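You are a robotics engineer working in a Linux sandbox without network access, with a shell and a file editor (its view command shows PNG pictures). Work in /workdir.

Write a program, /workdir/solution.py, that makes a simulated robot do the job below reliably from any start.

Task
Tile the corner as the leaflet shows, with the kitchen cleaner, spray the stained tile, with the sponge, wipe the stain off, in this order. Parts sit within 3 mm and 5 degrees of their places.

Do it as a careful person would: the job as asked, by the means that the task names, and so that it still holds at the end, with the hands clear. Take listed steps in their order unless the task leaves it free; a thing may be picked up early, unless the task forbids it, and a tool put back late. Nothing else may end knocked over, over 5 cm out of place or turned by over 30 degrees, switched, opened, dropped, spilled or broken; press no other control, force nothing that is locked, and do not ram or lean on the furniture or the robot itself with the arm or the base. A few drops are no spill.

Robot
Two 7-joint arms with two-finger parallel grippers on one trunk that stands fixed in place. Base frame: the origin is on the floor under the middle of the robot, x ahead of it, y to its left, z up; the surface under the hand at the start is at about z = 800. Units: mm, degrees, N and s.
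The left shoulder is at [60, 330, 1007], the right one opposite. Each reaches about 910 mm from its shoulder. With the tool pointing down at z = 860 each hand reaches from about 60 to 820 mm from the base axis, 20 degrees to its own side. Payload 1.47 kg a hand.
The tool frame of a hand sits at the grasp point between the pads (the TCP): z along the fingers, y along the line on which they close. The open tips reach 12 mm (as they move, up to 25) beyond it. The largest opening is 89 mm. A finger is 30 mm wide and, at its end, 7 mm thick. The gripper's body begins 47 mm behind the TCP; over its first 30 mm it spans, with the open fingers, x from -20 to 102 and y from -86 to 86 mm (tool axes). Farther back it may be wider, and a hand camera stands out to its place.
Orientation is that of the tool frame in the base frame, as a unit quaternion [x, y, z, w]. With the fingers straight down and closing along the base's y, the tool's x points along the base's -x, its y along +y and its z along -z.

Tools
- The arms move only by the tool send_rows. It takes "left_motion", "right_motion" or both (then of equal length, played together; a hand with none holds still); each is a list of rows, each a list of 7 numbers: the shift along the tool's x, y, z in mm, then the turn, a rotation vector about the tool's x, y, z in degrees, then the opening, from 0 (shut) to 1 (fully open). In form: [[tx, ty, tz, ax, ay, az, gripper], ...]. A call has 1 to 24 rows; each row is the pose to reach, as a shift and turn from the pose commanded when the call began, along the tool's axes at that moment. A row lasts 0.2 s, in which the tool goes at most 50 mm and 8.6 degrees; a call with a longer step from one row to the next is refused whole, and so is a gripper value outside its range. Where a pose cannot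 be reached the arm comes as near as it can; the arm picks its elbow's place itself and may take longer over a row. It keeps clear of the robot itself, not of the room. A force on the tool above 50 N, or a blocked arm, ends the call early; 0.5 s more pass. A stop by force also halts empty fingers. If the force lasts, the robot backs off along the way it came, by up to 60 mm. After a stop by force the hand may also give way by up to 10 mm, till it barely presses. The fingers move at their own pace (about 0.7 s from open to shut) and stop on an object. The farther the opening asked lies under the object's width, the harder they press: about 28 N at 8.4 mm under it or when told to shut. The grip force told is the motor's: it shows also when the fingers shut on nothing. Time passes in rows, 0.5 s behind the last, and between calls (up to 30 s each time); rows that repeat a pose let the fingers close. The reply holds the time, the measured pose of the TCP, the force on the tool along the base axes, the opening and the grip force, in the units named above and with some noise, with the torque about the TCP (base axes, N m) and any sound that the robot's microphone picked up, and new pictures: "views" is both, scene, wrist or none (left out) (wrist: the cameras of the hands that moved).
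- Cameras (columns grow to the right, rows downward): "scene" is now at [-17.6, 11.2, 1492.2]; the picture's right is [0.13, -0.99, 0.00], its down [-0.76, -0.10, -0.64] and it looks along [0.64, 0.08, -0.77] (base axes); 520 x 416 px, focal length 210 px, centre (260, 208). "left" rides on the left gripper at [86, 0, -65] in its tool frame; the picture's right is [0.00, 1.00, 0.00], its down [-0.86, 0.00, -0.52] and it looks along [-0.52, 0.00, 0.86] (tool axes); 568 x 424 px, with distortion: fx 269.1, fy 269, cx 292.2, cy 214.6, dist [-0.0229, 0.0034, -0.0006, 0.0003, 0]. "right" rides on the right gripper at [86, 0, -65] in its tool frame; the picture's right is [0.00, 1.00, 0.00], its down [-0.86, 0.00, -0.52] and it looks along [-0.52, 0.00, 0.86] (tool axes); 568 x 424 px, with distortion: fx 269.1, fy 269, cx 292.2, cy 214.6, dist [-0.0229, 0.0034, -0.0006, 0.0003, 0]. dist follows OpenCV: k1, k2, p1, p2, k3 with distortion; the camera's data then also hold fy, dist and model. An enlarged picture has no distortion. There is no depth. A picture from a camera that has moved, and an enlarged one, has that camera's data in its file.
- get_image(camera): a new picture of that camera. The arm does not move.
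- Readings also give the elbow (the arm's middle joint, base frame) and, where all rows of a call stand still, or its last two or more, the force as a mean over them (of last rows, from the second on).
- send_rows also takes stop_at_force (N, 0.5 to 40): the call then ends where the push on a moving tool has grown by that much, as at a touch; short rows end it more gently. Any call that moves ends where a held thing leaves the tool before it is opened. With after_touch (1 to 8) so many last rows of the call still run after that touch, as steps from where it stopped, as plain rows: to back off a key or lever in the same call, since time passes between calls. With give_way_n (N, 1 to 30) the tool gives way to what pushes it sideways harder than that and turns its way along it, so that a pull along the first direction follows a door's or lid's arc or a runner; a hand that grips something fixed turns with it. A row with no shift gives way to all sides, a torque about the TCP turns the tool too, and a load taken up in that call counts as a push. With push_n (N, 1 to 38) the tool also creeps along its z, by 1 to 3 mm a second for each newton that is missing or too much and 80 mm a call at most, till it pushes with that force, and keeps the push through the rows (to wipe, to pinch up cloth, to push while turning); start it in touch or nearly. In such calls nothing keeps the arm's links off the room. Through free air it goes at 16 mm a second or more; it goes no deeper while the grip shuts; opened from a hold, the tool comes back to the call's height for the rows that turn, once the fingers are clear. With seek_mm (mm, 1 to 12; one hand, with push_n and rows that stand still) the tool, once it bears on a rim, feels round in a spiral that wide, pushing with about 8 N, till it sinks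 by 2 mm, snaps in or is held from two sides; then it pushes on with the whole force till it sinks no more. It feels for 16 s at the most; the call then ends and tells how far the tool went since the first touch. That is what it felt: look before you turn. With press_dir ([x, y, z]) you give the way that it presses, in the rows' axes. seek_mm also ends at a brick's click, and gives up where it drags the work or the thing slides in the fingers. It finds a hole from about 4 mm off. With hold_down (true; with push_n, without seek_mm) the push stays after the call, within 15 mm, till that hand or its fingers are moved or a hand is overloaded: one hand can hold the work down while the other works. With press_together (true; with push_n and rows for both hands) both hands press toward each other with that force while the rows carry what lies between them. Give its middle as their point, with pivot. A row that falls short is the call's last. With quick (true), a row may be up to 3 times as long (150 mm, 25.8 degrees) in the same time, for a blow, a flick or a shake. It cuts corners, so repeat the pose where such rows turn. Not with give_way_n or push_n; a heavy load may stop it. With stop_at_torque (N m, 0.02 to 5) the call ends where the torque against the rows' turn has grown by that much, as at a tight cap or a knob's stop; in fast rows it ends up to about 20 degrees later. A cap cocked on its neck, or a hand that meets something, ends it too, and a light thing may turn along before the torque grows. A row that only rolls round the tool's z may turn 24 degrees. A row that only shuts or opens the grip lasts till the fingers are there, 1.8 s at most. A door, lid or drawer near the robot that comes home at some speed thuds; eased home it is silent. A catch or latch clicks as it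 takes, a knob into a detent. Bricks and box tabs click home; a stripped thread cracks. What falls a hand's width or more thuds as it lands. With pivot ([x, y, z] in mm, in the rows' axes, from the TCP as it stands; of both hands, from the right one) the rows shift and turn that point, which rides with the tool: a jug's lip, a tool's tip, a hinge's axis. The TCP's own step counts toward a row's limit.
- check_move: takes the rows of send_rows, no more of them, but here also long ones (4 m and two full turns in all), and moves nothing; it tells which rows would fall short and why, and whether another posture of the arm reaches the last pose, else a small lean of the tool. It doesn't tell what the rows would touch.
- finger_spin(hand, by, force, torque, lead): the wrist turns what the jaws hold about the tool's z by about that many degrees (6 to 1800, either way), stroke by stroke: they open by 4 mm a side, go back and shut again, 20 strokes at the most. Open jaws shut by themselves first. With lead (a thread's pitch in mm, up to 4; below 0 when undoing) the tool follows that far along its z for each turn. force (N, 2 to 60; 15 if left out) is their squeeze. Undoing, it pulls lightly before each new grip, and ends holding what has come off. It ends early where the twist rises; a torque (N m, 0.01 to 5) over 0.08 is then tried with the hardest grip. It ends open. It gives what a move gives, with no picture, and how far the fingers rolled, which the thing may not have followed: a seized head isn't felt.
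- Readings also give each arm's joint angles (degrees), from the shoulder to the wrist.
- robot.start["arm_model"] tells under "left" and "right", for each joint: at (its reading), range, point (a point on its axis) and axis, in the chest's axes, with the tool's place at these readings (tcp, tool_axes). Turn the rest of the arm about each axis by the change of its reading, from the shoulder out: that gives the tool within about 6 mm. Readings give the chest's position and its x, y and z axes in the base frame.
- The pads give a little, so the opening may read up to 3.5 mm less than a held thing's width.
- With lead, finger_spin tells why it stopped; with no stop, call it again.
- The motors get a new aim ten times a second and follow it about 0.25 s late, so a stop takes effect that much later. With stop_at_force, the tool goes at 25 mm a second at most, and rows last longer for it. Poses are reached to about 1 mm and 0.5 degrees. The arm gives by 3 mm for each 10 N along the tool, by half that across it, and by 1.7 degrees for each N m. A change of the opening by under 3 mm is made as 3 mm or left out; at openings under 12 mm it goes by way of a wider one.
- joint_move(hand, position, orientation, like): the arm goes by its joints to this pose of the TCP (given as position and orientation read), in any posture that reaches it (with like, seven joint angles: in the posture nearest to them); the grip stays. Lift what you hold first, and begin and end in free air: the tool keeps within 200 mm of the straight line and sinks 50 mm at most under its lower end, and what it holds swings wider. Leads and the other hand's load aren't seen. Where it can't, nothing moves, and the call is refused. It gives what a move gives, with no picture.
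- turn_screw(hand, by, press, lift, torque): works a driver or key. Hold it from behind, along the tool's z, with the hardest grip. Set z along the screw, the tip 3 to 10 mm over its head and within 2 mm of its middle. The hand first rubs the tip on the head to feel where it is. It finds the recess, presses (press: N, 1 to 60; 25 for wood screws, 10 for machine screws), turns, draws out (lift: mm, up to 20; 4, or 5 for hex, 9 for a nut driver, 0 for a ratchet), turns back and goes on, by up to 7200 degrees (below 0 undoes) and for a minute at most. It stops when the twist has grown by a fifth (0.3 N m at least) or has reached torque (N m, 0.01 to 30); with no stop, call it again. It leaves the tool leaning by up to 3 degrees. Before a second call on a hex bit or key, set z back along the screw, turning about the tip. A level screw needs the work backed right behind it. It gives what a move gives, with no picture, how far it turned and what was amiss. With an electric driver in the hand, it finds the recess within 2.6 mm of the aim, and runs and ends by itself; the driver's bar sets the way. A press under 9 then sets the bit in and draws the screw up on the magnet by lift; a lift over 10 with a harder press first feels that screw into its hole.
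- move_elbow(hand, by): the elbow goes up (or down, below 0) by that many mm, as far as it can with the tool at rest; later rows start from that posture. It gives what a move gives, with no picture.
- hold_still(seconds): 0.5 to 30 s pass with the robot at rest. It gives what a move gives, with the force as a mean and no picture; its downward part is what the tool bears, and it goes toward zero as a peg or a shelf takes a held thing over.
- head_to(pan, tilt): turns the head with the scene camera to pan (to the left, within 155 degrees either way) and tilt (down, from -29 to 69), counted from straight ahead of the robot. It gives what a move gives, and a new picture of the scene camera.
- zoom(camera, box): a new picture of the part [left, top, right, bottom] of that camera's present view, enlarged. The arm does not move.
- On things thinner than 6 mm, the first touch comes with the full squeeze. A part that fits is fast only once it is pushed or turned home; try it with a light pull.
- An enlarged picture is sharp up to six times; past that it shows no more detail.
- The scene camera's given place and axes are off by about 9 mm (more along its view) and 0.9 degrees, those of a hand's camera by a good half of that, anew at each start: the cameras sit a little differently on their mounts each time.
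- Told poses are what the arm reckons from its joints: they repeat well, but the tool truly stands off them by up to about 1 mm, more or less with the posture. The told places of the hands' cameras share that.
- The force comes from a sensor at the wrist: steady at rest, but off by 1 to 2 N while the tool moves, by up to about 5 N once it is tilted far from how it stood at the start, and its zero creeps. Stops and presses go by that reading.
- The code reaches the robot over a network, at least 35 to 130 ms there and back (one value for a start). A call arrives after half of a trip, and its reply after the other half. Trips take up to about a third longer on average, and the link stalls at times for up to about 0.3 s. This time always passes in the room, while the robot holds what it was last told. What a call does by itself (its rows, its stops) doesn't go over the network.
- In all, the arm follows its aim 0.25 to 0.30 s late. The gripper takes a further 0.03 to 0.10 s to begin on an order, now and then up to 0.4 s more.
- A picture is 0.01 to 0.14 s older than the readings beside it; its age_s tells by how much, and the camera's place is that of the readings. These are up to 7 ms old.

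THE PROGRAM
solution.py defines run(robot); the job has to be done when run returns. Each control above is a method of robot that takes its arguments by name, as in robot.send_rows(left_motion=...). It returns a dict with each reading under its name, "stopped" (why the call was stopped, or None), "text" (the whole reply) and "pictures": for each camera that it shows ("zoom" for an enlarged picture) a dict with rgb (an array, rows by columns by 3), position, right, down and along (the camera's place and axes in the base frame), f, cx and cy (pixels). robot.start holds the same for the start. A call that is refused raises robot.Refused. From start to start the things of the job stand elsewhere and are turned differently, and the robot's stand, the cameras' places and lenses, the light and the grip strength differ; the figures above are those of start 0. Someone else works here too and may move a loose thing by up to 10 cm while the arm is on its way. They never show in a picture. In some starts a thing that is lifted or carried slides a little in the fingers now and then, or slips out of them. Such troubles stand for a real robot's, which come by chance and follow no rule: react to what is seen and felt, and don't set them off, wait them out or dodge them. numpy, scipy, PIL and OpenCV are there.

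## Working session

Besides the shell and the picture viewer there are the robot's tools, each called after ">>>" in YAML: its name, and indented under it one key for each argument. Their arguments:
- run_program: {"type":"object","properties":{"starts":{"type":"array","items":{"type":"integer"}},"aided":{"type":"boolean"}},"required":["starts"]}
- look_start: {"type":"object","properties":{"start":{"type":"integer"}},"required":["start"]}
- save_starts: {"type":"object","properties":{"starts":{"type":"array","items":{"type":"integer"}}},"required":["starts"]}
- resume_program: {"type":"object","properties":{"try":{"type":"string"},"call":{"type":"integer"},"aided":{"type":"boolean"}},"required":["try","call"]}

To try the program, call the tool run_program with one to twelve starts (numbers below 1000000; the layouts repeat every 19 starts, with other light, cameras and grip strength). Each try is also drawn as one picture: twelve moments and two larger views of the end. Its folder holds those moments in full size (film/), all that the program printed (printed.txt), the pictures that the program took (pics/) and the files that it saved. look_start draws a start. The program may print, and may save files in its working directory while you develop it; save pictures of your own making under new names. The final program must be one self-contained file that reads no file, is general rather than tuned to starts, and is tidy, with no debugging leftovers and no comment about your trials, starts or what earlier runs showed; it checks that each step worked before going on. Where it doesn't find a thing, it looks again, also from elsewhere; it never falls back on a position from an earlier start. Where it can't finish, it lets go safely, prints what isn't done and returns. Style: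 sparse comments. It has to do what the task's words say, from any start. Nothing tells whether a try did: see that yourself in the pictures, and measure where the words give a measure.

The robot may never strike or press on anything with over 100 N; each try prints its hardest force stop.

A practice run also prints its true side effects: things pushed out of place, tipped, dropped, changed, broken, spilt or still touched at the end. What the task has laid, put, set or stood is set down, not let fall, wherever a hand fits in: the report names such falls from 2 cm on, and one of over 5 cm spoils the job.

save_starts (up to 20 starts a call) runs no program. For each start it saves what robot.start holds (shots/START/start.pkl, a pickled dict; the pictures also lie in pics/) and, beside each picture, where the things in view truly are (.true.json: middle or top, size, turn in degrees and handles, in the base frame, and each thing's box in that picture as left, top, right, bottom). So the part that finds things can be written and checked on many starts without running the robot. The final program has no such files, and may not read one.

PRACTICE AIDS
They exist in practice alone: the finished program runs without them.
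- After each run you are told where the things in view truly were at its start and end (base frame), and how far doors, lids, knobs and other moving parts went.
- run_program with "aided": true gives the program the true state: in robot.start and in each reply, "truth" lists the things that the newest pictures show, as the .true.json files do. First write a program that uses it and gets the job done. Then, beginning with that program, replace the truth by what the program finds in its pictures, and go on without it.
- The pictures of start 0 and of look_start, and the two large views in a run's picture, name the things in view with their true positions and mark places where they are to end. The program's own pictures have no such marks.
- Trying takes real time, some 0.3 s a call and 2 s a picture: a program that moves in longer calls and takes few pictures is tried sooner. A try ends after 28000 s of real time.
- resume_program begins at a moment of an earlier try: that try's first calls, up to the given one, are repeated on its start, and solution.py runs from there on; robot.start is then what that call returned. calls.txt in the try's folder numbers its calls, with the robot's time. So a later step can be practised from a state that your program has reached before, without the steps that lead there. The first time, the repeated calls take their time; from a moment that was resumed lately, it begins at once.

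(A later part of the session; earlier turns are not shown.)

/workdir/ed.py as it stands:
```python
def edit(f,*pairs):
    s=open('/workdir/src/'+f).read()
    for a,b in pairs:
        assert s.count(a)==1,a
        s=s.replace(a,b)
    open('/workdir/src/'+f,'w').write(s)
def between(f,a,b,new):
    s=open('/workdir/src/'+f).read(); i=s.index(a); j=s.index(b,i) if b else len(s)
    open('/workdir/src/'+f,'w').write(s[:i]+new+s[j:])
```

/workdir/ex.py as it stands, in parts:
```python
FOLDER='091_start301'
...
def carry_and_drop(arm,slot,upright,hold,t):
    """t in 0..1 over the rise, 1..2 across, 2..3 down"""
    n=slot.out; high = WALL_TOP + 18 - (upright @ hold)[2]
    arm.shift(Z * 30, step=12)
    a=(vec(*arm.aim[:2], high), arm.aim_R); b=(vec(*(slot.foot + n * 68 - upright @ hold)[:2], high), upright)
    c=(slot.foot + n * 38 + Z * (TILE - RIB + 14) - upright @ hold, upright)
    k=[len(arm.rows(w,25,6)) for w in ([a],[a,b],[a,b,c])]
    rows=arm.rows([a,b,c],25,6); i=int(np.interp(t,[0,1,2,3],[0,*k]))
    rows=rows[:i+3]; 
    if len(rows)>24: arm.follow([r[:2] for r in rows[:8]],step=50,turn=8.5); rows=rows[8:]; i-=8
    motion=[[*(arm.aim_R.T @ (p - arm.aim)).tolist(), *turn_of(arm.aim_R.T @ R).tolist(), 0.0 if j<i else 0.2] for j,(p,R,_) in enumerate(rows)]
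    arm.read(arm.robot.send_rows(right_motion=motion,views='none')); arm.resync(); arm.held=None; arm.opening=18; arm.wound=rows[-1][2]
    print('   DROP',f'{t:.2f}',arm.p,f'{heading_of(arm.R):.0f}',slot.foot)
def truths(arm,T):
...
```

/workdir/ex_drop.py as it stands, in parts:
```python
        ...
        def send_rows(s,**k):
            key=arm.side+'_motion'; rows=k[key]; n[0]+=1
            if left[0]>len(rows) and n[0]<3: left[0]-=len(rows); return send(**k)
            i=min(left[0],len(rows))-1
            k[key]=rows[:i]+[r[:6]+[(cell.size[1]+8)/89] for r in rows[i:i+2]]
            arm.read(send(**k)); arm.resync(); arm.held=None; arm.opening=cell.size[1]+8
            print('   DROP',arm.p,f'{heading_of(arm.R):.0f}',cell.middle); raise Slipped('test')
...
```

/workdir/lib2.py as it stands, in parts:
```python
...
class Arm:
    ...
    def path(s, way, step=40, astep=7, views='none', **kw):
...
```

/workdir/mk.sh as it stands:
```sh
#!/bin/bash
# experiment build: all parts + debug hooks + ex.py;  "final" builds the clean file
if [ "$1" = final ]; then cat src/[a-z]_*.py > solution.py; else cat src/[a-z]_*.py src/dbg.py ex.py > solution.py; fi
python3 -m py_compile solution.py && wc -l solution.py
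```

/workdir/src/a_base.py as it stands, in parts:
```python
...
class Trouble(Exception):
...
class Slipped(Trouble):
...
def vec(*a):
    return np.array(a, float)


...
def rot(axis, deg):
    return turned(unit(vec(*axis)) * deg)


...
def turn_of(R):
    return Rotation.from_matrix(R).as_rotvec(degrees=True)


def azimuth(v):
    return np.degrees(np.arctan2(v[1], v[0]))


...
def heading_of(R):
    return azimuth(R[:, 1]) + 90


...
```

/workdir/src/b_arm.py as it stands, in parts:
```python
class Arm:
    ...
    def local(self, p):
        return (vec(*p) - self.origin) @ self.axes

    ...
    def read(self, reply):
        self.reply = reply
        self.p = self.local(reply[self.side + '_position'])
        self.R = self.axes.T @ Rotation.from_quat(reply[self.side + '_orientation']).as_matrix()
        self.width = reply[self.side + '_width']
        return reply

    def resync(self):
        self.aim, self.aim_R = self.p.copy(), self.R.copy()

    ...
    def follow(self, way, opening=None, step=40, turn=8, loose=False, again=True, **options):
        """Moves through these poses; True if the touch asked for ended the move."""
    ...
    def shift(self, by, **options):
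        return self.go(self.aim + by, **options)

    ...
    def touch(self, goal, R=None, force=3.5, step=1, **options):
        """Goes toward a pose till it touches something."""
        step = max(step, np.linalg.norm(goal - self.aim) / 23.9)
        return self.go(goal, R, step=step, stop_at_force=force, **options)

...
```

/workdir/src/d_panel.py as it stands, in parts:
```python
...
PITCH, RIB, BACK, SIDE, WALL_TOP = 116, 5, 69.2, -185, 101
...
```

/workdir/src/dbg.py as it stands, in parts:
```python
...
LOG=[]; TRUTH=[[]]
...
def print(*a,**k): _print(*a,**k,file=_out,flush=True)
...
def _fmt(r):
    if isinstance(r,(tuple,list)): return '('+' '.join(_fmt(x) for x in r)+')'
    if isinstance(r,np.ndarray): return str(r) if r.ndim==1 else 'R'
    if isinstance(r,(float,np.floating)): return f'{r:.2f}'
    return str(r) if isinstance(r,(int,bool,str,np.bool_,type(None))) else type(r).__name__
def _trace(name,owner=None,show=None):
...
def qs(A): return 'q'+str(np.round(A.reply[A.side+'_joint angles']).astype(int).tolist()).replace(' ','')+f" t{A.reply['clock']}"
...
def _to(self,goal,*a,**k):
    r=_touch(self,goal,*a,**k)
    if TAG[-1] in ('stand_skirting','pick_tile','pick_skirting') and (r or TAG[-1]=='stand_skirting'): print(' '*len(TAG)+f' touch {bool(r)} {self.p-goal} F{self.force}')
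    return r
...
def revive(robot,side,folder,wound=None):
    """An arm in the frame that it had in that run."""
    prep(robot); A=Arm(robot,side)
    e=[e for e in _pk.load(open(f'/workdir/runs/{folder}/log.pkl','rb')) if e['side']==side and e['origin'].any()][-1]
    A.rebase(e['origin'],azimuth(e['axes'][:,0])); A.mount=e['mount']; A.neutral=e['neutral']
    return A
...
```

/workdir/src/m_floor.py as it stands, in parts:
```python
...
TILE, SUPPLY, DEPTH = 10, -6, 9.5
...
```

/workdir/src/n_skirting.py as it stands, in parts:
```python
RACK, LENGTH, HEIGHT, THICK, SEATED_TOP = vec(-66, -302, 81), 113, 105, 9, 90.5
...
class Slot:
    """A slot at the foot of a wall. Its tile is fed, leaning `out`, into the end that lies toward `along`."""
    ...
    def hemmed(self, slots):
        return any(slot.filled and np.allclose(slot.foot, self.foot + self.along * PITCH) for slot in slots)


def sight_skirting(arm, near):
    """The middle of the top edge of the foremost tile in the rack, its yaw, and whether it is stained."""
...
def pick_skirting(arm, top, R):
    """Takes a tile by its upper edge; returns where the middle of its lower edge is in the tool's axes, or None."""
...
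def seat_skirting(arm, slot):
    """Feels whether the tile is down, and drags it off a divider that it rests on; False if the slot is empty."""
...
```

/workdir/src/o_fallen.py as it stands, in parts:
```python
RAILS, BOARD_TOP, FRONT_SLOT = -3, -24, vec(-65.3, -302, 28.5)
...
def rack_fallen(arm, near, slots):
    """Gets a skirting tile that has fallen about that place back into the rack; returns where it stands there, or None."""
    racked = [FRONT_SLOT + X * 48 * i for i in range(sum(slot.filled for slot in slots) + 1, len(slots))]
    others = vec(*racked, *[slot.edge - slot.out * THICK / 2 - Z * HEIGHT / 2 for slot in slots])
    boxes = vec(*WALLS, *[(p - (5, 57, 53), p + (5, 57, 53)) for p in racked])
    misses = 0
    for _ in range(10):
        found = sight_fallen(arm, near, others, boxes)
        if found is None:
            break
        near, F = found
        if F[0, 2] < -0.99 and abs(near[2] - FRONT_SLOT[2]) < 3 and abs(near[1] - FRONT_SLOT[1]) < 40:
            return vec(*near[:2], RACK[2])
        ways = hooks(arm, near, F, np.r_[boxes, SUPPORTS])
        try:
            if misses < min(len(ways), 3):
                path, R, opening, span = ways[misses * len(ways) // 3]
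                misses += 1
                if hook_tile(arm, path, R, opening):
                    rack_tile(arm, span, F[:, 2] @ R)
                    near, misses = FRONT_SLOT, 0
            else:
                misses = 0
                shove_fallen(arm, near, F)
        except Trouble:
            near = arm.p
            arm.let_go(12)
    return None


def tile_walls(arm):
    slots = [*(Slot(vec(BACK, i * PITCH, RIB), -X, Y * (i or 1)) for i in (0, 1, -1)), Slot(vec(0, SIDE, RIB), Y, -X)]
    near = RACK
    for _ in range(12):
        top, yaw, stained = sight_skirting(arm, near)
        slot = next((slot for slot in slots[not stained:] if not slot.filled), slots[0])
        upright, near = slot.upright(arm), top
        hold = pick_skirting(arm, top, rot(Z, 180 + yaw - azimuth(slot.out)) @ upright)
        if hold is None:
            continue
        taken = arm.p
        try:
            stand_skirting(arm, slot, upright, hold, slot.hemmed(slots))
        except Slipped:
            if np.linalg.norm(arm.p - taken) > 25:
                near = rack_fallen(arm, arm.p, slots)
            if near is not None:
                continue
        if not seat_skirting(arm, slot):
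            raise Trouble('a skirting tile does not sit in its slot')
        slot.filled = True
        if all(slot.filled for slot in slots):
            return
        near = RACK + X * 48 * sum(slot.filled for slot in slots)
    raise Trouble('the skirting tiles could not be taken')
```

```bash
cd /workdir && cat src/m_floor.py; cat off.py; cat s3.sh; ls runs | tail -30
```

```text
WHITE, GREY = (113, 55), (113, 35.7)
TILE, SUPPLY, DEPTH = 10, -6, 9.5
BOARD = vec(*[(x, y, 0) for x in (-135, 20) for y in (0, 140, -140, 290)], (-135, -290, 0))
LANE = vec(-115, 70, 0)


@dataclass(eq=False)
class Cell:
    """A floor cell. Its tile is fed, tipped by `roll`, into the corner that lies toward `along` and `across`."""
    hand: str
    size: tuple
    middle: np.ndarray
    along: np.ndarray
    across: np.ndarray
    heading: float
    roll: float

    def tipped(self, pitch):
        return leaning(self.along, pitch) @ leaning(self.across, self.roll) @ tool(self.heading)

    def misses(self, p, F):
        """From the two ends of a tile with this top and these axes to where they belong."""
        half = F[:, 0] * np.sign(F[:, 0] @ self.along) * 45
        return vec(*[(self.middle + s * (self.along * 45 - half) - p) * (1, 1, 0) for s in (1, -1)])

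    def holds(self, p, F, margin):
        return np.linalg.norm(self.misses(p, F), axis=1).max() < margin and p[2] < TILE + 7


CELLS = [Cell('right', WHITE, -Y * 145, X, Y, 180, 25), Cell('right', WHITE, -Y * 87, X, Y, 180, 8),
         Cell('left', WHITE, Y * 87, X, Y, -180, 7), Cell('left', WHITE, Y * 145, X, Y, -180, 8),
         Cell('left', GREY, X * PITCH / 3, -Y, -X, -90, 26), Cell('left', GREY, X * 0, -Y, -X, -90, 10),
         Cell('right', GREY, -X * PITCH / 3, Y, -X, 90, 10)]


def loose_tiles(view, size, centre, half, step):
    """Tiles of this size that lie level beside the panel, as (middle of the top, yaw), the clearest first."""
    found = sorted(((*item, kind) for kind in (WHITE, GREY)
                    for item in rectangles(view, kind, centre, half, range(0, 180, 6), glazed, step)), key=lambda item: -item[0])
    tiles = []
    for i, (score, p, yaw, kind) in enumerate(found):
        rival = any(np.linalg.norm(p - other[1]) < 30 for other in found[:i])
        if kind == size and score > 0.45 and not rival and not on_panel(p):
            p, R, share = fit_face([view], size, p, rot(Z, yaw), (10, 0.1, 0.1, 30))
            if share.mean() > 0.6 and -25 < p[2] < 30:
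                tiles.append((p, azimuth(R[:, 0])))
    return tiles


def tile_guesses(arm, size):
    """Where tiles of this size seem to lie: on the arm's own side, the nearest first, else anywhere."""
    across = []
    for x, y, heading in ((-45, 245, 90), (-90, 40, 110), (-50, 290, 30), (-90, -100, 90), (-120, 200, 150)):
        centre = vec(x, y * arm.sign, SUPPLY)
        view = arm.look_from(*gaze(centre, tool(-heading * arm.sign, 62), 340))
        for p, yaw in sorted(loose_tiles(view, size, centre, (170, 230), 2), key=lambda tile: tile[0][1] * arm.sign):
            if (p[1] - 65) * arm.sign > 0:
                yield p, yaw
            else:
                across.append((p, yaw))
    yield from across


def tile_hold(arm, p, yaw):
    """The hand's axes for a tile: the way round that suits the wrist, and leaning away from the rack."""
    middle = arm.bearing(p) - 65 * arm.sign
    return leaning(-X, 4 * (p[1] < SIDE - 50)) @ tool(middle + wrap(yaw - middle, 180))


def sight_tile(arm, size, p, yaw):
    """Hovers over a supposed tile till it lies right under the hand; None if there is none."""
    for _ in range(4):
        if arm.spare(p + Z * 165, tile_hold(arm, p, yaw)) < 5:
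            return None
        view = arm.look_from(p + Z * 112, tile_hold(arm, p, yaw), size[1] + 16)
        tiles = loose_tiles(view, size, p, (100, 100), 1.5)
        if not tiles:
            return None
        old, (p, yaw) = p, min(tiles, key=lambda tile: np.linalg.norm(tile[0] - p))
        if np.linalg.norm((p - old)[:2]) < 15:
            return view, p, yaw
    return None


def pick_tile(arm, size, guesses):
    """Takes a tile by its long sides; returns where the middle of its top is in the tool's axes, and where it lay."""
    arm.unwind()
    for guess in guesses:
        sighting = sight_tile(arm, size, *guess)
        if sighting is None:
            continue
        view, p, yaw = sighting
        R = tile_hold(arm, p, yaw)
        # The narrow tiles lie by the basin: held off their middle, they keep the camera clear of it.
        hold = vec(25 * (size == GREY), 0, tip(size[1]) - DEPTH)
        top = arm.probe(p - R[:, 0] * hold[0], R, beyond=7, wary=True)
        if top is None or abs(top - p[2]) > 7:
            continue
        p, face, _ = fit_face([view], size, vec(*p[:2], top), rot(Z, yaw), (0.01, 0.1, 0.1, 30))
        R = tile_hold(arm, p, azimuth(face[:, 0]))
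        arm.go(p - R @ (hold + Z * (DEPTH + 5)), R)
        arm.grip(size[1] + 7)
        if arm.feel(R[:, 2], DEPTH + 5, 0, force=7, step=3):
            hold[2] = (p - arm.p) @ R[:, 2]
        if hold[2] < tip(size[1]) - 4 and abs(arm.grip(0) - size[1]) < 3.5:
            return hold, (p, yaw)
        arm.grip(size[1] + 6)
        arm.shift(Z * 30)
    return None, None


def lay_tile(arm, cell, hold):
    """Dips a corner of the tile into its cell, feels for the two ribs there and lets it down."""
    (length, width), u, v = cell.size, cell.along, cell.across
    flat, R = tool(cell.heading), cell.tipped(6.5 if cell.roll < 15 else 9)
    corner = hold + flat.T @ (u * length / 2 + v * width / 2 - Z * TILE)
    p = cell.middle + u * (length / 2 - 3) + v * (width / 2 - 2 - 3.5 * np.tan(np.radians(cell.roll))) + Z * 1.5 - R @ corner
    clear = v * 60 * (cell.roll > 15)
    above = vec(*(p + clear)[:2], 70)
    arm.go(vec(*(arm.aim - arm.aim_R[:, 2] * 65)[:2], 70), step=10)
    x, y = min(arm.aim[0], -20), arm.aim[1]
    lane = vec(x, y if u[1] and y > -100 else above[1], 70)
    arm.follow([(vec(x, y, 70), arm.aim_R), (lane, flat), (above, flat), (p + clear * 0.3 + Z * 24, R), (p + Z * 14, R)], step=25)
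    arm.go(p + Z * 9, step=5)
    arm.feel(-Z, 10.5, 3, force=3)
    arm.shift(Z * 1.8)
    arm.feel(u, 3.5, force=3, step=0.6)
    arm.feel(v, 2.5, 4, force=3, step=0.6)
    arm.grip(width + 4)
    arm.shift(-arm.R[:, 2] * 25, step=10)


def slide_tile(arm, points, by):
    """Drags a tile by the first of these points on it that the hand gets at."""
    for point, heading in product(points, (90, 180)):
        p, R = point + Z * tip(0), tool(-heading * arm.sign)
        if hand_clear(p, R, 0) and hand_clear(p + by, R, 0):
            arm.hop(p + Z * 90, R, 0, 125)
            arm.drag(p, by, R)
            arm.shift(Z * 50)
            return


def seat_tile(arm, cell):
    """Feels whether the tile lies flat in its cell, and drags it off a rib that it rests on; False if it does not get there."""
    R, u, v = cell.tipped(5.5), cell.along, cell.across
    top, room = cell.middle + Z * TILE, abs(u) * 45 + abs(v) * (cell.size[1] / 2 - 14)
    for attempt in range(5):
        if attempt or arm.aim[2] > 90:
            arm.hop(top - R[:, 2] * 120, R, 0, 125)
        heights = [arm.probe(top + d, R, 12, 6, wary=True) for d in (0, -u * 42, v * cell.size[1] * 0.33)]
        arm.shift(-R[:, 2] * 90, step=30)
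        if None in heights or max(heights) > TILE + 8:
            return False
        middle, end, side = heights
        if max(heights) < TILE + 2.2 and np.ptp(heights) < 0.9:
            return True
        downhill = unit(u * (end - middle) / 0.37 + v * (middle - side) / 0.33 + rot(Z, 90 * attempt) @ (u + v) * 0.5)
        slide_tile(arm, [top + np.clip(-d * downhill, -room, room) for d in (45, 30, 15, 0)], downhill * 10)
    return False


def tile_glaze(colour):
    """Either kind is bluer or much lighter than the panel."""
    return glazed(colour) & ((colour[..., 1] < -0.02) | (colour[..., 0] > 0.25))


def lies_well(p, F):
    return not on_panel(p) and F[2, 2] > 0.99


def sight_stray(arm, size, near, empty):
    """The middle and axes of the top of a tile that is astray about that place, or of any loose one if `near` is None."""
    def laid(face):
        return any(cell.holds(*face, 5) for cell in CELLS if cell not in empty)

    for centre in BOARD if near is None else vec(*near[:2], RIB) + vec((0, 0, 0), (-80, 0, 0), (0, 100, 0), (0, -100, 0)):
        arm.unwind()
        view = arm.look_from(*gaze(centre, tool(-90 * arm.sign, 65), 270))
        faces = [face for face in tilted_faces(view, size, centre, (110, 110), tile_glaze) if not laid(face)]
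        for p, F in sorted(faces, key=lambda face: np.linalg.norm(face[0] - centre)):
            second = arm.look_from(*gaze(p, tool(arm.bearing(p) - 140 * arm.sign, 75), 230))
            p, F, share = fit_face([view, second], size, p, F, (10, 10, 10, 30))
            astray = near is None or not lies_well(p, F) or p[2] < SUPPLY - 5 or np.linalg.norm((p - near)[:2]) < 50
            if astray and share.min() > 0.4 and share.mean() > 0.65 and not laid((p, F)):
                return p, F
    return None


def stray_holds(arm, size, p, F, rests):
    """For several places along a stray tile, how the hand best takes it to an empty support, as (taking, putting, support)."""
    F = F @ rot(Z, 180 * (F[2, 0] < 0))
    roll, holds = np.degrees(np.arctan2(F[2, 1], F[2, 2])), []
    for along in (min(300 * F[2, 0], 25), 40, -40):
        choices = []
        for pitch, flip, (rest, yaw) in product((0, 20, -20, 35, -35), (0, 180), rests):
            R = F @ rot(X, -0.2 * roll) @ rot(Y, pitch) @ tool(flip)
            q = p + F @ (along, 0, -TILE / 2) + R[:, 2] * (DEPTH - TILE / 2 - tip(size[1]))
            turn = tile_hold(arm, rest, yaw) @ tool(flip).T @ F.T
            poses = (q, R), (rest + turn @ (q - p), turn @ R)
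            twist = abs(wrap(heading_of(R) - arm.bearing(q) + 20 * arm.sign))
            if abs(roll) < 52 and twist < 150 and all(hand_clear(*pose, size[1]) and arm.spare(*pose) > 30 for pose in poses):
                choices.append((abs(pitch) + twist / 10 + np.linalg.norm(rest - p) / 20, *poses, (rest, yaw)))
        holds += [choice[1:] for choice in sorted(choices, key=lambda choice: choice[0])[:1]]
    return holds


def put_back(arm, size, taking, putting):
    """Takes a stray tile to a support; False if a finger is held up beside it."""
    q, R = taking
    arm.hop(q - R[:, 2] * 100, R, size[1] + 7)
    arm.go(q - R[:, 2] * 22, step=20)
    arm.feel(R[:, 2], 22, 0, force=6, step=2)
    shallow = arm.p - q
    if np.linalg.norm(shallow) > 8 or abs(arm.grip(0) - size[1]) > 4:
        arm.grip(size[1] + 7)
        arm.shift(-R[:, 2] * 100, step=20)
        return False
    arm.follow([(arm.aim - R[:, 2] * 10 + Z * 8, R), (arm.aim - R[:, 2] * 60 + Z * 20, R)], step=10)
    arm.set_down(putting[0] + putting[1] @ R.T @ shallow, putting[1], height=125)
    return True


def drag_stray(arm, cell, p, F):
    """Drags a tile that lies on the panel toward its cell."""
    misses = cell.misses(p, F)
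    end = np.linalg.norm(misses, axis=1).argmax()
    way, by = F[:, 0] * np.sign(F[:, 0] @ cell.along) * (1 - 2 * end), misses[end]
    points = [p + way * d for d in (40, 25, 10, 0, -20) if d < 5 or np.linalg.norm(misses[0] - misses[1]) > 5]
    slide_tile(arm, points, unit(by) * min(np.linalg.norm(by) + 3, 40))


def push_stray(arm, size, p, F, first):
    """Pushes a tile on the board slantwise toward the free lane in front of the panel, with one pad on its end."""
    off = (p - p.clip(-vec(BACK, -SIDE, 0), vec(BACK, -SIDE, 0))) * (1, 1, 0)
    across = level(azimuth(F[:, 0]) + 90)
    aside = across * np.clip((unit(off) * 58 - off) @ across, -35, 35)
    for end in vec(first, -first) * np.sign((p - LANE) @ F[:, 0]):
        out = unit(F[:, 0] * (end, end, 0))
        R, by = leaning(out, 15) @ tile_hold(arm, p, azimuth(across)), aside - out * 45
        pad = R @ (0, 44.5 * np.sign(R[:, 1] @ out), tip(89))
        q = p + F @ (end * size[0] / 2, 0, -TILE / 2) + out * 5 - Z * 2 - pad
        if all(hand_clear(point + Z * 5, R, 89) and arm.spare(point + Z * 110, R) > 5 for point in (q, q + by)):
            arm.hop(q + Z * 90, R, 89, 125)
            arm.go(q + Z * 25, step=20)
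            if arm.feel(-Z, 25, 0, force=5, step=2):
                arm.shift(Z * 1.5)
            arm.touch(arm.aim + by, force=10, step=2.5)
            arm.follow([(arm.aim - unit(by) * 4, R), (arm.aim - unit(by) * 4 + Z * 60, R)], step=12)
            return


def recover_tile(arm, empty, near, rests, awkward):
    """Gets a stray tile into a cell, or to where it can be picked up; returns that cell, or else that place."""
    size, takes, pushes, seatings = empty[0].size, 0, 0, 0
    cells = [cell for cell in empty if cell.size == size and cell.hand == arm.side]
    for _ in range(20):
        stray = sight_stray(arm, size, near, empty)
        if stray is None:
            break
        near, F = stray
        if lies_well(near, F) and not awkward:
            return None, (near, azimuth(F[:, 0]))
        cell = min(cells, key=lambda cell: np.linalg.norm(cell.misses(near, F)))
        holds = stray_holds(arm, size, near, F, rests)
        try:
            arm.unwind()
            if cell.holds(near, F, 3.5) and seatings < 2:
                seatings += 1
                if seat_tile(arm, cell):
                    return cell, None
            elif takes < len(holds):
                taking, putting, rest = holds[takes]
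                takes += 1
                if put_back(arm, size, taking, putting):
                    return None, rest
            elif on_panel(near):
                takes = 0
                drag_stray(arm, cell, near, F)
            else:
                pushes, takes = pushes + 1, 0
                push_stray(arm, size, near, F, 1 if pushes % 3 else -1)
        except Trouble:
            near = arm.p if np.linalg.norm((arm.p - near)[:2]) > 90 else near
            arm.withdraw()
    return None, None


def tile_floor(arm, empty, rests):
    """Lays a tile that is meant for the first empty cell; returns the cell in which it ends."""
    cell, guess = empty[0], None
    for _ in range(8):
        hold, near = None, guess and guess[0]
        try:
            hold, home = pick_tile(arm, cell.size, [guess] if guess else tile_guesses(arm, cell.size))
            if hold is not None:
                if cell.size == WHITE and abs(home[0][2] - SUPPLY) < 2:
                    rests.append(home)
                lay_tile(arm, cell, hold)
                if seat_tile(arm, cell):
                    return cell
                near = cell.middle
        except Trouble:
            near = arm.p
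            arm.withdraw()
        filled, guess = recover_tile(arm, empty, near, rests, awkward=hold is None)
        if filled:
            return filled
    raise Trouble('a floor cell could not be filled')


import pickle,time,types,sys,glob
src=''.join(open(f'/workdir/src/{f}').read() for f in sorted(__import__('os').listdir('/workdir/src')) if f[1]=='_' and f[0]<'m')
exec(src)
np.set_printoptions(precision=2,suppress=True,linewidth=170)
def fake(side):
    a=Arm.__new__(Arm); a.side=side; a.origin=np.zeros(3); a.axes=np.eye(3); a.mount=np.zeros(6); a.neutral=np.zeros(3); return a
def mkview(a,l):
    a.p=a.local(l['p']); a.R=a.axes.T@l['R']; a.width=l['width']; return View(a,l['pic'])
RUNS=['029_start10','028_start16','029_start0','029_start2']
def log(r): return pickle.load(open(f'/workdir/runs/{r}/log.pkl','rb'))
def tr(L,name): return [t for l in L if l.get('truth') for t in l['truth'] if t['name']==name]
def calibrated(r,side,L=None):
    L=L or log(r); a=fake(side)
    V=[mkview(a,l) for l in L if l['side']==side and l['tag']=='calib']
    s,o,y=spot_panel(V[:1],835); o,y,q=fit_panel(a,V[:1],o,y,(8,4)); o,y,q=fit_panel(a,V,o,y,(12,8,4,2,1.5))
    a.origin=o; a.axes=rot(Z,y)
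    v=mkview(a,[l for l in L if l['side']==side and l['tag']=='calib'][0])
    a.neutral=np.nanmedian(v.sample(grid(np.zeros(3),0,(50,160),4)),(0,1))
    return a
def glob_(a,p): return a.origin+a.axes@p
def view_of(e):
    a=fake(e['side']); a.sign=1 if e['side']=='left' else -1; a.origin=e['origin']; a.axes=e['axes']; a.mount=e['mount']; a.neutral=e['neutral']; a.p=e['p']; a.R=e['R']; a.width=e['width']; return View(a,e['pic'])
#!/bin/bash
# one short block per try
for r in "$@"; do echo "== $r $(tail -1 $r/printed.txt 2>/dev/null | cut -c1-150)"; grep "RAISED\|sight_stray\|put_back\|slide_tile\|seat_tile F\|pick_tile None\|carry_cleaner\|squeeze\|spot_held\|scrub\| stain \|None$" $r/dbg.txt | grep -v "spot_\(st\|sp\|cl\).*None\|probe" | sed 's/ *feel [A-Za-z]* *[-0-9.]*//g;s/  */ /g;s/ q \?\[.*//;s/\.[0-9]*\([] ]\)/\1/g;s/\[ /[/g;s/carry_cleaner angle/C/;s/ ---//;s/squeeze \([0-9]\).*/sq\1/;s/scrub None.*/scrub/;s/spot_held/H/;s/ stain / s/;s/sight_stray/S/' | tr '\n' ';' | cut -c1-${W:-700}; echo; done
089_start283
089_start284
089_start285
089_start286
089_start287
089_start288
089_start289
089_start290
089_start291
090_start280
091_start280
091_start291
091_start292
091_start293
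091_start294
091_start295
091_start296
091_start297
091_start298
091_start299
091_start300
091_start301
092_start296
093_start296
094_start296
095_start296
096_start296
097_start301
098_start301
099_start301
```

```bash
cd /workdir && ls runs/091_start294 runs/099_start301; tail -5 runs/091_start294/calls.txt | cut -c1-300; tail -12 runs/091_start294/dbg.txt | cut -c1-250; cat ed.py; cat ex.py | head -5
```

```text
runs/091_start294:
calls.txt
dbg.txt
film
film.png
log.pkl
pics
printed.txt
q.pkl
solution.py

runs/099_start301:
calls.txt
dbg.txt
film
film.png
log.pkl
pics
printed.txt
solution.py
402 756.4 s get_image
403 758.9 s send_rows
404 758.9 s get_image
405 761.6 s send_rows
406 764.6 s send_rows
  stand_skirting [  69.2 -116.     5. ] q[40,8,-3,105,-2,60,-52] t728.2
   probe 87.61 for [  54.2 -116.    90.5]
  seat_skirting True
   spot_standing None
   spot_standing None
   spot_standing ([  73.6 -284.6   34.9] R)
   spot_standing None
   spot_standing None
   spot_standing None
   sight_skirting RAISED Trouble('no skirting tile was found in the rack') [  77.  -372.   174.1] q [26, -1, -17, 111, 0, 70, -171] 758.9
  tile_walls RAISED Trouble('no skirting tile was found in the rack') [  77.  -372.   174.1] q [26, -1, -17, 111, 0, 70, -171] 758.9
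Not done: setting the skirting, spraying and wiping the stain (no skirting tile was found in the rack).
def edit(f,*pairs):
    s=open('/workdir/src/'+f).read()
    for a,b in pairs:
        assert s.count(a)==1,a
        s=s.replace(a,b)
    open('/workdir/src/'+f,'w').write(s)
def between(f,a,b,new):
    s=open('/workdir/src/'+f).read(); i=s.index(a); j=s.index(b,i) if b else len(s)
    open('/workdir/src/'+f,'w').write(s[:i]+new+s[j:])
FOLDER='091_start301'
_rng=np.random.default_rng()
def carry_and_drop(arm,slot,upright,hold,t):
    """t in 0..1 over the rise, 1..2 across, 2..3 down"""
    n=slot.out; high = WALL_TOP + 18 - (upright @ hold)[2]
```

```bash
cd /workdir && python3 - <<'E'
from ed import *
between('o_fallen.py','def tile_walls',None,'''def tile_walls(arm):
    slots = [*(Slot(vec(BACK, i * PITCH, RIB), -X, Y * (i or 1)) for i in (0, 1, -1)), Slot(vec(0, SIDE, RIB), Y, -X)]
    near = RACK
    for _ in range(12):
        near, yaw, stained = sight_skirting(arm, near)
        slot = next((slot for slot in slots[not stained:] if not slot.filled), slots[0])
        upright = slot.upright(arm)
        hold = pick_skirting(arm, near, rot(Z, 180 + yaw - azimuth(slot.out)) @ upright)
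        taken = arm.p
        if hold is not None:
            with suppress(Slipped):
                stand_skirting(arm, slot, upright, hold, slot.hemmed(slots))
                slot.filled = seat_skirting(arm, slot)
        if not slot.filled and np.linalg.norm(arm.p - taken) > 25:
            near = rack_fallen(arm, arm.p, slots)
            slot.filled = near is None and seat_skirting(arm, slot)
        if all(slot.filled for slot in slots):
            return
        if slot.filled or near is None:
            near = RACK + X * 48 * sum(slot.filled for slot in slots)
    raise Trouble('the skirting tiles could not be set')


''')
edit('o_fallen.py',("""        if F[0, 2] < -0.99 and abs(near[2] - FRONT_SLOT[2]) < 3 and abs(near[1] - FRONT_SLOT[1]) < 40:""",
"""        if F[0, 2] < -0.98 and abs(F[2, 0]) < 0.1 and (abs(near - FRONT_SLOT) < (160, 40, 8)).all():"""))
E
cat >> src/dbg.py <<'E'
def _lie(F): 
    u=F[:,2]; return f"slope {np.degrees(np.arccos(u[2])):.0f} face {azimuth(u):.0f} long {azimuth(F[:,0]):.0f}/{np.degrees(np.arcsin(F[2,0])):.0f}"
def _sf(r,A,near,*a):
    T=[t for t in TRUTH[0] if t['name'] in('skirting tile','stained tile')]
    ref=near if r is None else r[0]
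    t=min(T,key=lambda t:np.linalg.norm(A.local(t['centre'])-ref),default=None)
    ts=t and f"TRUE {A.local(t['centre'])} y{t['yaw']} t{t['tilt']}"
    return f'None near {near} {ts}' if r is None else f"{r[0]} {_lie(r[1])} {ts} #{len(LOG)}"
_trace('sight_fallen',None,_sf); _trace('spot_fallen',None,lambda r,*a:f'{r[0]:.2f} {r[1]} {_lie(r[2])}')
_trace('hooks',None,lambda r,*a:len(r))
_trace('hook_tile',None,lambda r,A,path,R,o:f'{r} from {path[0]} n{len(path)} dir {R[:,2]*10} open {o:.0f} end {A.p} w {A.width} {qs(A)}')
_trace('rack_tile',None,lambda r,A,*a:f'{_fmt(a)} {A.p} {qs(A)}'); _trace('shove_fallen',None,lambda r,A,*a:f'{A.p} {qs(A)}'); _trace('rack_fallen')
E
sed -i "s/in ('stand_skirting','pick_tile','pick_skirting') and (r or TAG\[-1\]=='stand_skirting')/in ('stand_skirting','pick_tile','pick_skirting','rack_tile','shove_fallen') and (r or TAG[-1] in ('stand_skirting','rack_tile','shove_fallen'))/" src/dbg.py
cat > ex_rec.py <<'E'
_rng=np.random.default_rng()
def carry_and_drop(arm,slot,upright,hold,t):
    n=slot.out; high = WALL_TOP + 18 - (upright @ hold)[2]
    arm.shift(Z * 30, step=12)
    a=(vec(*arm.aim[:2], high), arm.aim_R); b=(vec(*(slot.foot + n * 68 - upright @ hold)[:2], high), upright)
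    c=(slot.foot + n * 38 + Z * (TILE - RIB + 14) - upright @ hold, upright)
    k=[len(arm.rows(w,25,6)) for w in ([a],[a,b],[a,b,c])]
    rows=arm.rows([a,b,c],25,6); i=int(np.interp(t,[0,1,2,3],[0,*k]))
    rows=rows[:i+3]; 
    if len(rows)>24: arm.follow([r[:2] for r in rows[:8]],step=50,turn=8.5); rows=rows[8:]; i-=8
    motion=[[*(arm.aim_R.T @ (p - arm.aim)).tolist(), *turn_of(arm.aim_R.T @ R).tolist(), 0.0 if j<i else 0.2] for j,(p,R,_) in enumerate(rows)]
    arm.read(arm.robot.send_rows(right_motion=motion,views='none')); arm.resync(); arm.held=None; arm.opening=18; arm.wound=rows[-1][2]
    print('   DROP',f'{t:.2f}',arm.p,f'{heading_of(arm.R):.0f}',slot.foot)
_stand=stand_skirting; _done=set()
def stand_skirting(arm,slot,upright,hold,hemmed):
    key=tuple(slot.foot)
    if key not in _done:
        t=DROPS[len(_done)]; _done.add(key)
        if t is not None:
            carry_and_drop(arm,slot,upright,hold,_rng.uniform(*t)); raise Slipped('test')
    return _stand(arm,slot,upright,hold,hemmed)
def run(robot):
  A=revive(robot,'right',FOLDER)
  try: tile_walls(A); _print('TILED')
  except Exception as e:
    import traceback; print(traceback.format_exc()); _print('FAILED',repr(e))
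  finally: _pk.dump(LOG,open('log.pkl','wb'))
E
cat > rec.sh <<'E'
#!/bin/bash
# rec.sh FOLDER 'DROPS'
(echo "FOLDER='$1'; DROPS=$2"; cat ex_rec.py) > ex.py; ./mk.sh
E
cat > rs.sh <<'E'
#!/bin/bash
for r in "$@"; do echo "== $r"; grep -v "spot_standing\|  stain \|probe\|release\|swing\|sight_skirting (\|pick_skirting \[\|^    touch\|stand_skirting \[${SKIP}" runs/$r/dbg.txt | sed 's/ q \?\[[^]]*\]//;s/  */ /g;s/\[ /[/g;s/ feel [A-Za-z]* [-0-9.]* touch.*//' | cut -c1-${W:-200}; done
E
chmod +x rec.sh rs.sh; ./rec.sh 091_start296 '[(1.7,2.2),(0.7,1.15),(1.3,2.0),(0.7,1.15)]'
```

```text
1871 solution.py
```

>>> resume_program:
  try: "091_start296"
  call: 290
  aided: true

```text
start 296: the program ran to its end; ended at 1912 s after 506 calls; force stops 0; side effects: none; picture: runs/100_start296/film.png
truly, at the start (base frame, mm): white floor tile middle [285.0, 285.0, 824.0], turned 0.0 degrees; white floor tile middle [258.0, 155.0, 824.0], turned -90.0 degrees; white floor tile middle [258.0, -139.0, 824.0], turned -90.0 degrees; white floor tile middle [258.0, -286.0, 824.0], turned -90.0 degrees; grey floor tile middle [432.0, 265.0, 824.0], turned 0.0 degrees; grey floor tile middle [432.0, 335.0, 824.0], turned 0.0 degrees; grey floor tile middle [258.0, 8.0, 824.0], turned -90.0 degrees; skirting tile middle [479.0, -286.0, 863.0], turned -90.0 degrees; stained tile middle [335.0, -286.0, 863.0], turned -90.0 degrees; skirting tile middle [383.0, -286.0, 863.0], turned -90.0 degrees; skirting tile middle [431.0, -286.0, 863.0], turned -90.0 degrees; kitchen cleaner middle [821.0, -425.0, 935.0], turned -46.0 degrees; sponge middle [630.0, -310.0, 816.0]; corner panel middle [406.0, 10.0, 873.0], turned -90.0 degrees; tiling board middle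 [355.0, -10.0, 816.0], turned -90.0 degrees; blue nozzle middle [728.0, 23.0, 1068.0], turned to 0.0 degrees (shut 0.0, open 90.0)
truly, at the end (base frame, mm): white floor tile middle [400.0, 161.0, 840.0], turned 180.0 degrees; white floor tile middle [400.0, 103.0, 840.0], turned 180.0 degrees; white floor tile middle [400.0, -129.0, 840.0], turned 0.0 degrees; white floor tile middle [400.0, -71.0, 840.0], turned 0.0 degrees; grey floor tile middle [439.0, 16.0, 840.0], turned -90.0 degrees; grey floor tile middle [400.0, 16.0, 840.0], turned -90.0 degrees; grey floor tile middle [361.0, 16.0, 840.0], turned -90.0 degrees; skirting tile middle [479.0, -286.0, 863.0], turned -90.0 degrees; stained tile middle [465.0, 16.0, 873.0], turned -90.0 degrees; skirting tile middle [465.0, -100.0, 873.0], turned 90.0 degrees; skirting tile middle [400.0, -165.0, 873.0], turned 180.0 degrees; kitchen cleaner middle [821.0, -425.0, 935.0], turned -46.0 degrees; sponge middle [630.0, -310.0, 816.0]; corner panel middle [406.0, 10.0, 873.0], turned -90.0 degrees; tiling board middle [355.0, -10.0, 816.0], turned -90.0 degrees; spray head middle [721.0, -28.0, 945.0], turned -97.0 degrees
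truly, parts that move: blue nozzle turns from 0 (shut) to 90 (open) degrees: 0 at the start, 0 to 0 on the way, 0 at the end; blue trigger turns from 0 (shut) to 30 (open) degrees: -0 at the start, -0 to -0 on the way, -0 at the end; kitchen cleaner trigger turns from 0 (shut) to 20 (open) degrees: -0 at the start, -0 to -0 on the way, -0 at the end
TILED
```

```bash
cd /workdir && W=260 ./rs.sh 100_start296
```

```text
== 100_start296
 DROP 2.17 [23.2 0.1 165.5] 90 [69.2 0. 5. ]
 spot_fallen 0.59 [2.1 9.9 62.8] slope 90 face 1 long 91/1
 spot_fallen 0.56 [2.2 9.8 62.8] slope 89 face 1 long 91/-1
 sight_fallen [2.2 9.8 62.8] slope 91 face -179 long 91/-1 TRUE [1.8 10.1 61.9] y-89.0 t0 #9
 hooks 3
 feel False -0.9 hook_tile True from [1.7 11.2 130. ] n2 dir [0. -0.2 -10. ] open 21 end [2.4 12.2 131. ] w 9.1 t643.5
 rack_tile (105 [0. -1. 0.]) [-65.7 -296.9 149.3] t660.2
 spot_fallen 0.53 [-65.9 -309.4 26.9] slope 90 face 0 long 90/0
 spot_fallen 0.53 [-66.1 -309.3 27.2] slope 91 face 0 long 90/-0
 sight_fallen [-66.1 -309.3 27.2] slope 89 face -180 long 90/-0 TRUE [-65.6 -309.8 27.9] y-90.0 t0 #17
 rack_fallen [-66.1 -309.3 81. ]

 seat_skirting True
 DROP 0.88 [-16. -252.9 234.5] 90 [69.2 116. 5. ]
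 spot_fallen 0.51 [-3.4 -118. 13.3] slope 0 face -44 long -0/-0
 spot_fallen 0.48 [-2.3 -113.9 19.3] slope 11 face 151 long 178/-9
 spot_fallen 0.51 [-0.9 -4.5 14.5] slope 3 face -106 long -1/1
 spot_fallen 0.48 [-1.5 -120.3 12.8] slope 7 face -136 long -1/5
 spot_fallen 0.48 [-1.7 -3.1 11. ] slope 3 face -84 long 180/0
 spot_fallen 0.52 [-0.1 113.2 10.1] slope 6 face -76 long 1/-1
 spot_fallen 0.50 [-2.3 -5.4 15.9] slope 4 face -110 long -1/1
 spot_fallen 0.52 [-1. -112.1 11.6] slope 7 face 88 long -1/-0
 spot_fallen 0.50 [-1.6 -4.9 13.9] slope 5 face -116 long 178/-2
 spot_fallen 0.49 [-18.4 -304. 27.6] slope 90 face -0 long 90/-0
 spot_fallen 0.50 [-18.1 -303.4 28.7] slope 90 face -0 long 90/1
 spot_fallen 0.50 [-18.5 -303.3 27.8] slope 91 face -0 long 90/0
 sight_fallen None near [-16. -252.9 234.5] TRUE [-17.6 -303.9 27.9] y-90.0 t0
 rack_fallen None
 seat_skirting True
 DROP 1.40 [-1.9 -163.4 235.9] 90 [69.2 -116. 5. ]
 spot_fallen 0.52 [-4.3 -116.4 14.7] slope 8 face 161 long -91/3
 spot_fallen 0.50 [-0.8 -5.2 14.4] slope 3 face -122 long 179/-2
 spot_fallen 0.52 [-0. 112.7 10.6] slope 7 face -78 long -180/1
 spot_fallen 0.50 [-10.4 -286.9 54.7] slope 90 face -3 long 79/89
 spot_fallen 0.55 [-10.5 -288.1 54.9] slope 90 face -2 long -7/90
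 sight_fallen [-10.5 -288.1 54.9] slope 90 face 178 long -7/90 TRUE [-10.6 -287.9 53.9] y-4.0 t90 #89
 hooks 6
 feel False 0.0 hook_tile True from [-10.1 -288.1 126.2] n2 dir [0. 0. -10.] open 21 end [-10.9 -288.2 126. ] w 9.1 t1349.6
 rack_tile (113 [0. -1. -0.]) [-64.7 -406.3 79.7] t1367.0
 spot_fallen 0.55 [-65.1 -309.3 27.9] slope 90 face 0 long 90/0
 spot_fallen 0.55 [-65. -309. 27.1] slope 90 face -0 long 90/-0
 sight_fallen [-65. -309. 27.1] slope 90 face 180 long 90/-0 TRUE [-65.6 -309.8 27.9] y90.0 t180 #97
 rack_fallen [-65. -309. 81.]

 seat_skirting True
 DROP 0.89 [26.7 -277.5 235.5] 78 [0. -185. 5.]
 spot_fallen 0.46 [30.1 -302.4 28.1] slope 91 face 180 long -90/0
 spot_fallen 0.51 [29.8 -302.2 27.8] slope 90 face -0 long 90/0
 spot_fallen 0.47 [29.9 -302.1 26.7] slope 90 face -180 long -90/-1
 spot_fallen 0.47 [-20.3 -181.7 31.3] slope 90 face 90 long -92/90
 spot_fallen 0.55 [-4.8 -116.6 5.9] slope 1 face -49 long -90/-1
 spot_fallen 0.49 [-1.9 -111.9 12.5] slope 8 face 108 long -1/3
 spot_fallen 0.49 [0.8 -116.9 20.2] slope 11 face 82 long -90/11
 spot_fallen 0.50 [-0.2 -5.5 15. ] slope 4 face -92 long 180/-0
 spot_fallen 0.52 [-0.2 112.4 11.8] slope 6 face -83 long -179/1
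 spot_fallen 0.48 [29.5 -302.9 27.3] slope 90 face -180 long -90/-0
 spot_fallen 0.51 [29.7 -302.4 27.7] slope 90 face -0 long 90/0
 spot_fallen 0.47 [29.9 -302.4 28. ] slope 90 face 0 long 90/-1
 sight_fallen None near [26.7 -277.5 235.5] TRUE [30.4 -303. 27.9] y-90.0 t0
 rack_fallen None
 seat_skirting False

 seat_skirting True
```

View /workdir/runs/100_start296/film.png

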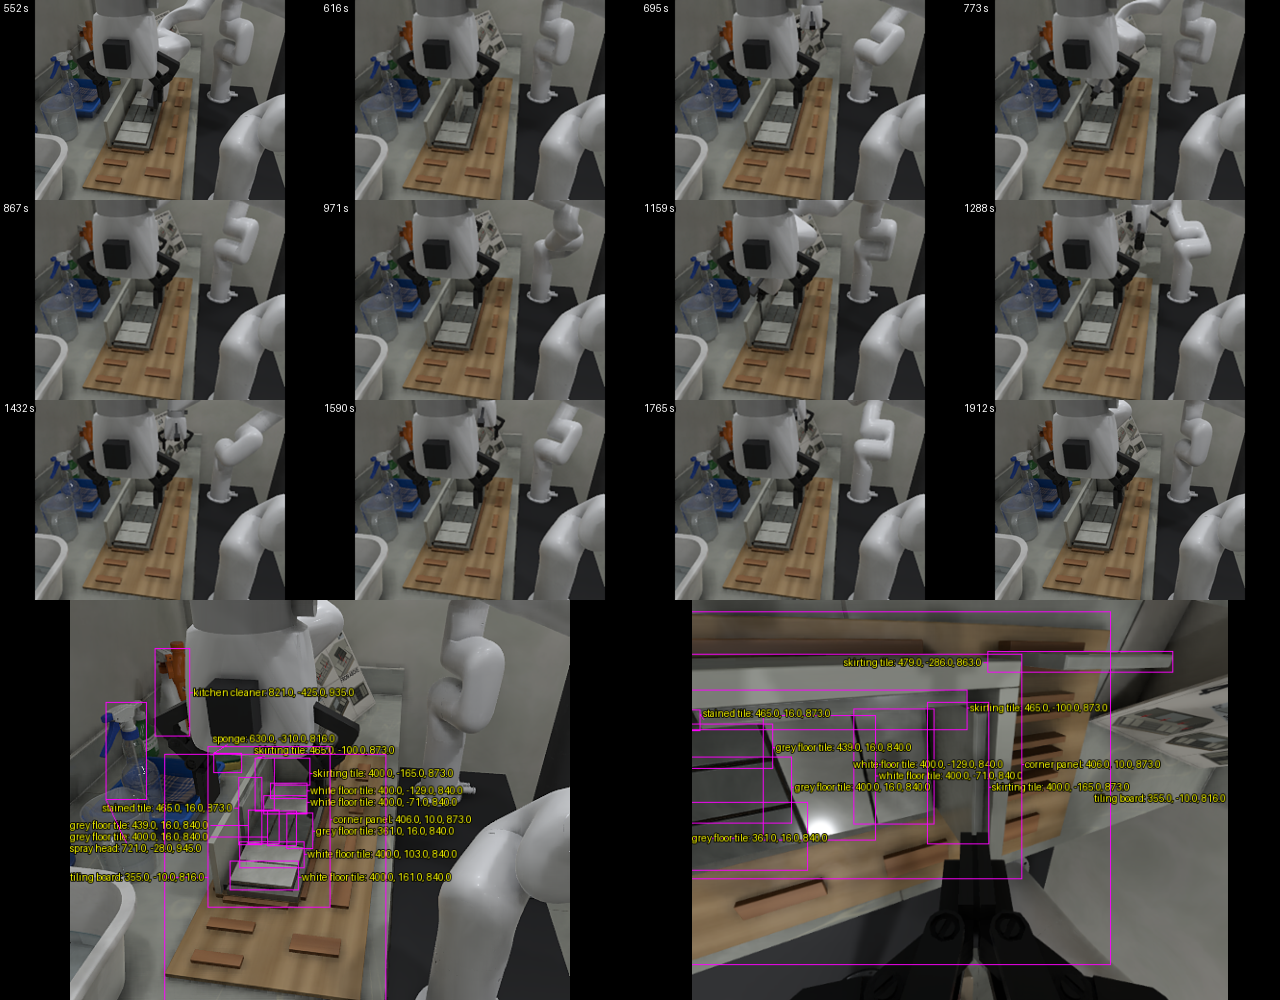

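```bash
cd /workdir && grep -n -B3 -A3 "rack_fallen None" runs/100_start296/dbg.txt | cut -c1-200; sed -n 1,40p src/f_things.py; cat t_fallen.py; grep -h "probe .* for \[.* 90.5\]" runs/09[01]*/dbg.txt runs/08[4-9]*/dbg.txt | awk '{print int($2)}' | sort -n | uniq -c
```

```text
42-   spot_fallen 0.50 [ -18.1 -303.4   28.7] slope 90 face -0 long 90/1
43-   spot_fallen 0.50 [ -18.5 -303.3   27.8] slope 91 face -0 long 90/0
44-  sight_fallen None near [ -16.  -252.9  234.5] TRUE [ -17.6 -303.9   27.9] y-90.0 t0
45: rack_fallen None
46-  probe 85.72 for [ 54.2 116.   90.5]
47- seat_skirting True
48-  spot_standing ([ -22.  -304.5   28. ] R)
--
96-   spot_fallen 0.51 [  29.7 -302.4   27.7] slope 90 face -0 long 90/0
97-   spot_fallen 0.47 [  29.9 -302.4   28. ] slope 90 face 0 long 90/-1
98-  sight_fallen None near [  26.7 -277.5  235.5] TRUE [  30.4 -303.    27.9] y-90.0 t0
99: rack_fallen None
100-  probe None for [   0.  -170.    90.5]
101- seat_skirting False
102-  spot_standing ([  26.  -302.7   26.6] R)
def spot_standing(view, centre, half):
    """The middle and axes of the glaze of the nearest skirting tile that faces the view, or None."""
    table = grid(centre, 0, half, 1.5)

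    def colour(offsets):
        colours = view.sample(table.reshape(-1, 1, 3) + offsets)
        count = np.isfinite(colours).sum(1)
        return (np.nansum(colours, 1) / np.where(count > 3, count, np.nan)).reshape(table.shape)

    down, along = -Z * np.linspace(10, 85, 10)[:, None], Y * np.linspace(-48, 48, 10)[:, None]
    sides = [np.linalg.norm((colour(down + s * Y * 54) - colour(down + s * Y * 59)) * WEIGHTS, axis=2) for s in (1, -1)]
    top = colour(along + X * 4.5)
    edges = [np.linalg.norm((top - colour(along + d)) * WEIGHTS, axis=2) for d in (X * 13, -Z * 7)]
    score = np.nan_to_num(np.tanh(np.array(sides + edges) / 0.3).prod(0) ** 0.25) * glazed(top - view.arm.neutral)
    good = (score > max(0.35, 0.7 * score.max())) & (score == ndimage.maximum_filter(score, 15))
    for p in table[good]:
        middle, R, share = fit_face([view], (113, 85), p - Z * 42.5, vec(-Y, Z, -X).T, (10, 0.1, 10, 0.1), sides=3)
        if share.min() > 0.4 and share.mean() > 0.65:
            return middle - R[:, 1] * 10, R
    return None


def stain(view, middle, R):
    """How many square mm of the middle of a skirting tile's face are speckled dark."""
    a, b = np.meshgrid(np.arange(-48, 48.0), np.arange(-26, 26.0))
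    light = view.sample(middle + a[..., None] * R[:, 0] + b[..., None] * R[:, 1])[..., 0]
    light = np.nan_to_num(light, nan=np.nanmedian(light))
    return int((cv2.morphologyEx(light, cv2.MORPH_BLACKHAT, np.ones((11, 1)))[5:-5] > 0.1).sum())


def orange(colour):
    return np.clip((colour[..., 1] - 0.55) / 0.4, 0, 1) * np.clip((colour[..., 1] / 2 - colour[..., 2] - 0.25) / 0.15, 0, 1)


def green(colour):
    return (colour[..., 2] > 0.11) & (colour[..., 2] - colour[..., 1] / 2 > 0.05)


def patches(view, wanted, centre, half):
    """Patches of a colour on the level plane through that centre: their points, 2 mm apart, and whether they are seen whole."""
exec(open('/workdir/off.py').read()); exec(open('/workdir/fallen_eye.py').read())
np.set_printoptions(precision=0)
def one(job):
        r,tag=job; L=log(r); out=[]
        E=[e for e in L if e['tag']==tag]; V=[view_of(e) for e in E]; a=V[0].arm
        T={}
        for e in E:
            for t in e['truth']:
                if t['name'] in('skirting tile','stained tile'): T[tuple(np.round(a.local(t['centre'])))]=t
        near=np.mean([v.p for v in V],0)
        rack=[vec(*k) for k in T if abs(k[1]+302)<5 and abs(k[2]-28)<3]
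        boxes=np.concatenate([WALLS,vec(*[(k-(5,57,53),k+(5,57,53)) for k in rack])])
        t0=time.time(); S=spot_fallen(V,near,vec(*rack),boxes)
        out.append(f"{r} {tag} {time.time()-t0:.1f}s {near} {[(vec(*k),t['tilt']) for k,t in T.items() if not(abs(k[1]+302)<5 and abs(k[2]-28)<3)]}")
        for m,c,F in S[:3]:
            d=min(np.linalg.norm(c-k) for k in T)
            out.append(f'    {m:.2f} {c} slope {np.degrees(np.arccos(abs(F[2,2]))):.0f} longz {F[2,0]:.2f} err {d:.1f}')
        return '\n'.join(out)
import multiprocessing as mp
jobs=[(r,tag) for r in sys.argv[1:] for tag in sorted({e['tag'] for e in log(r) if e['tag'].startswith('fall')})]
for o in mp.Pool(2).map(one,jobs): print(o)
      1 85
     22 86
    113 87
      1 88
      5 89
```

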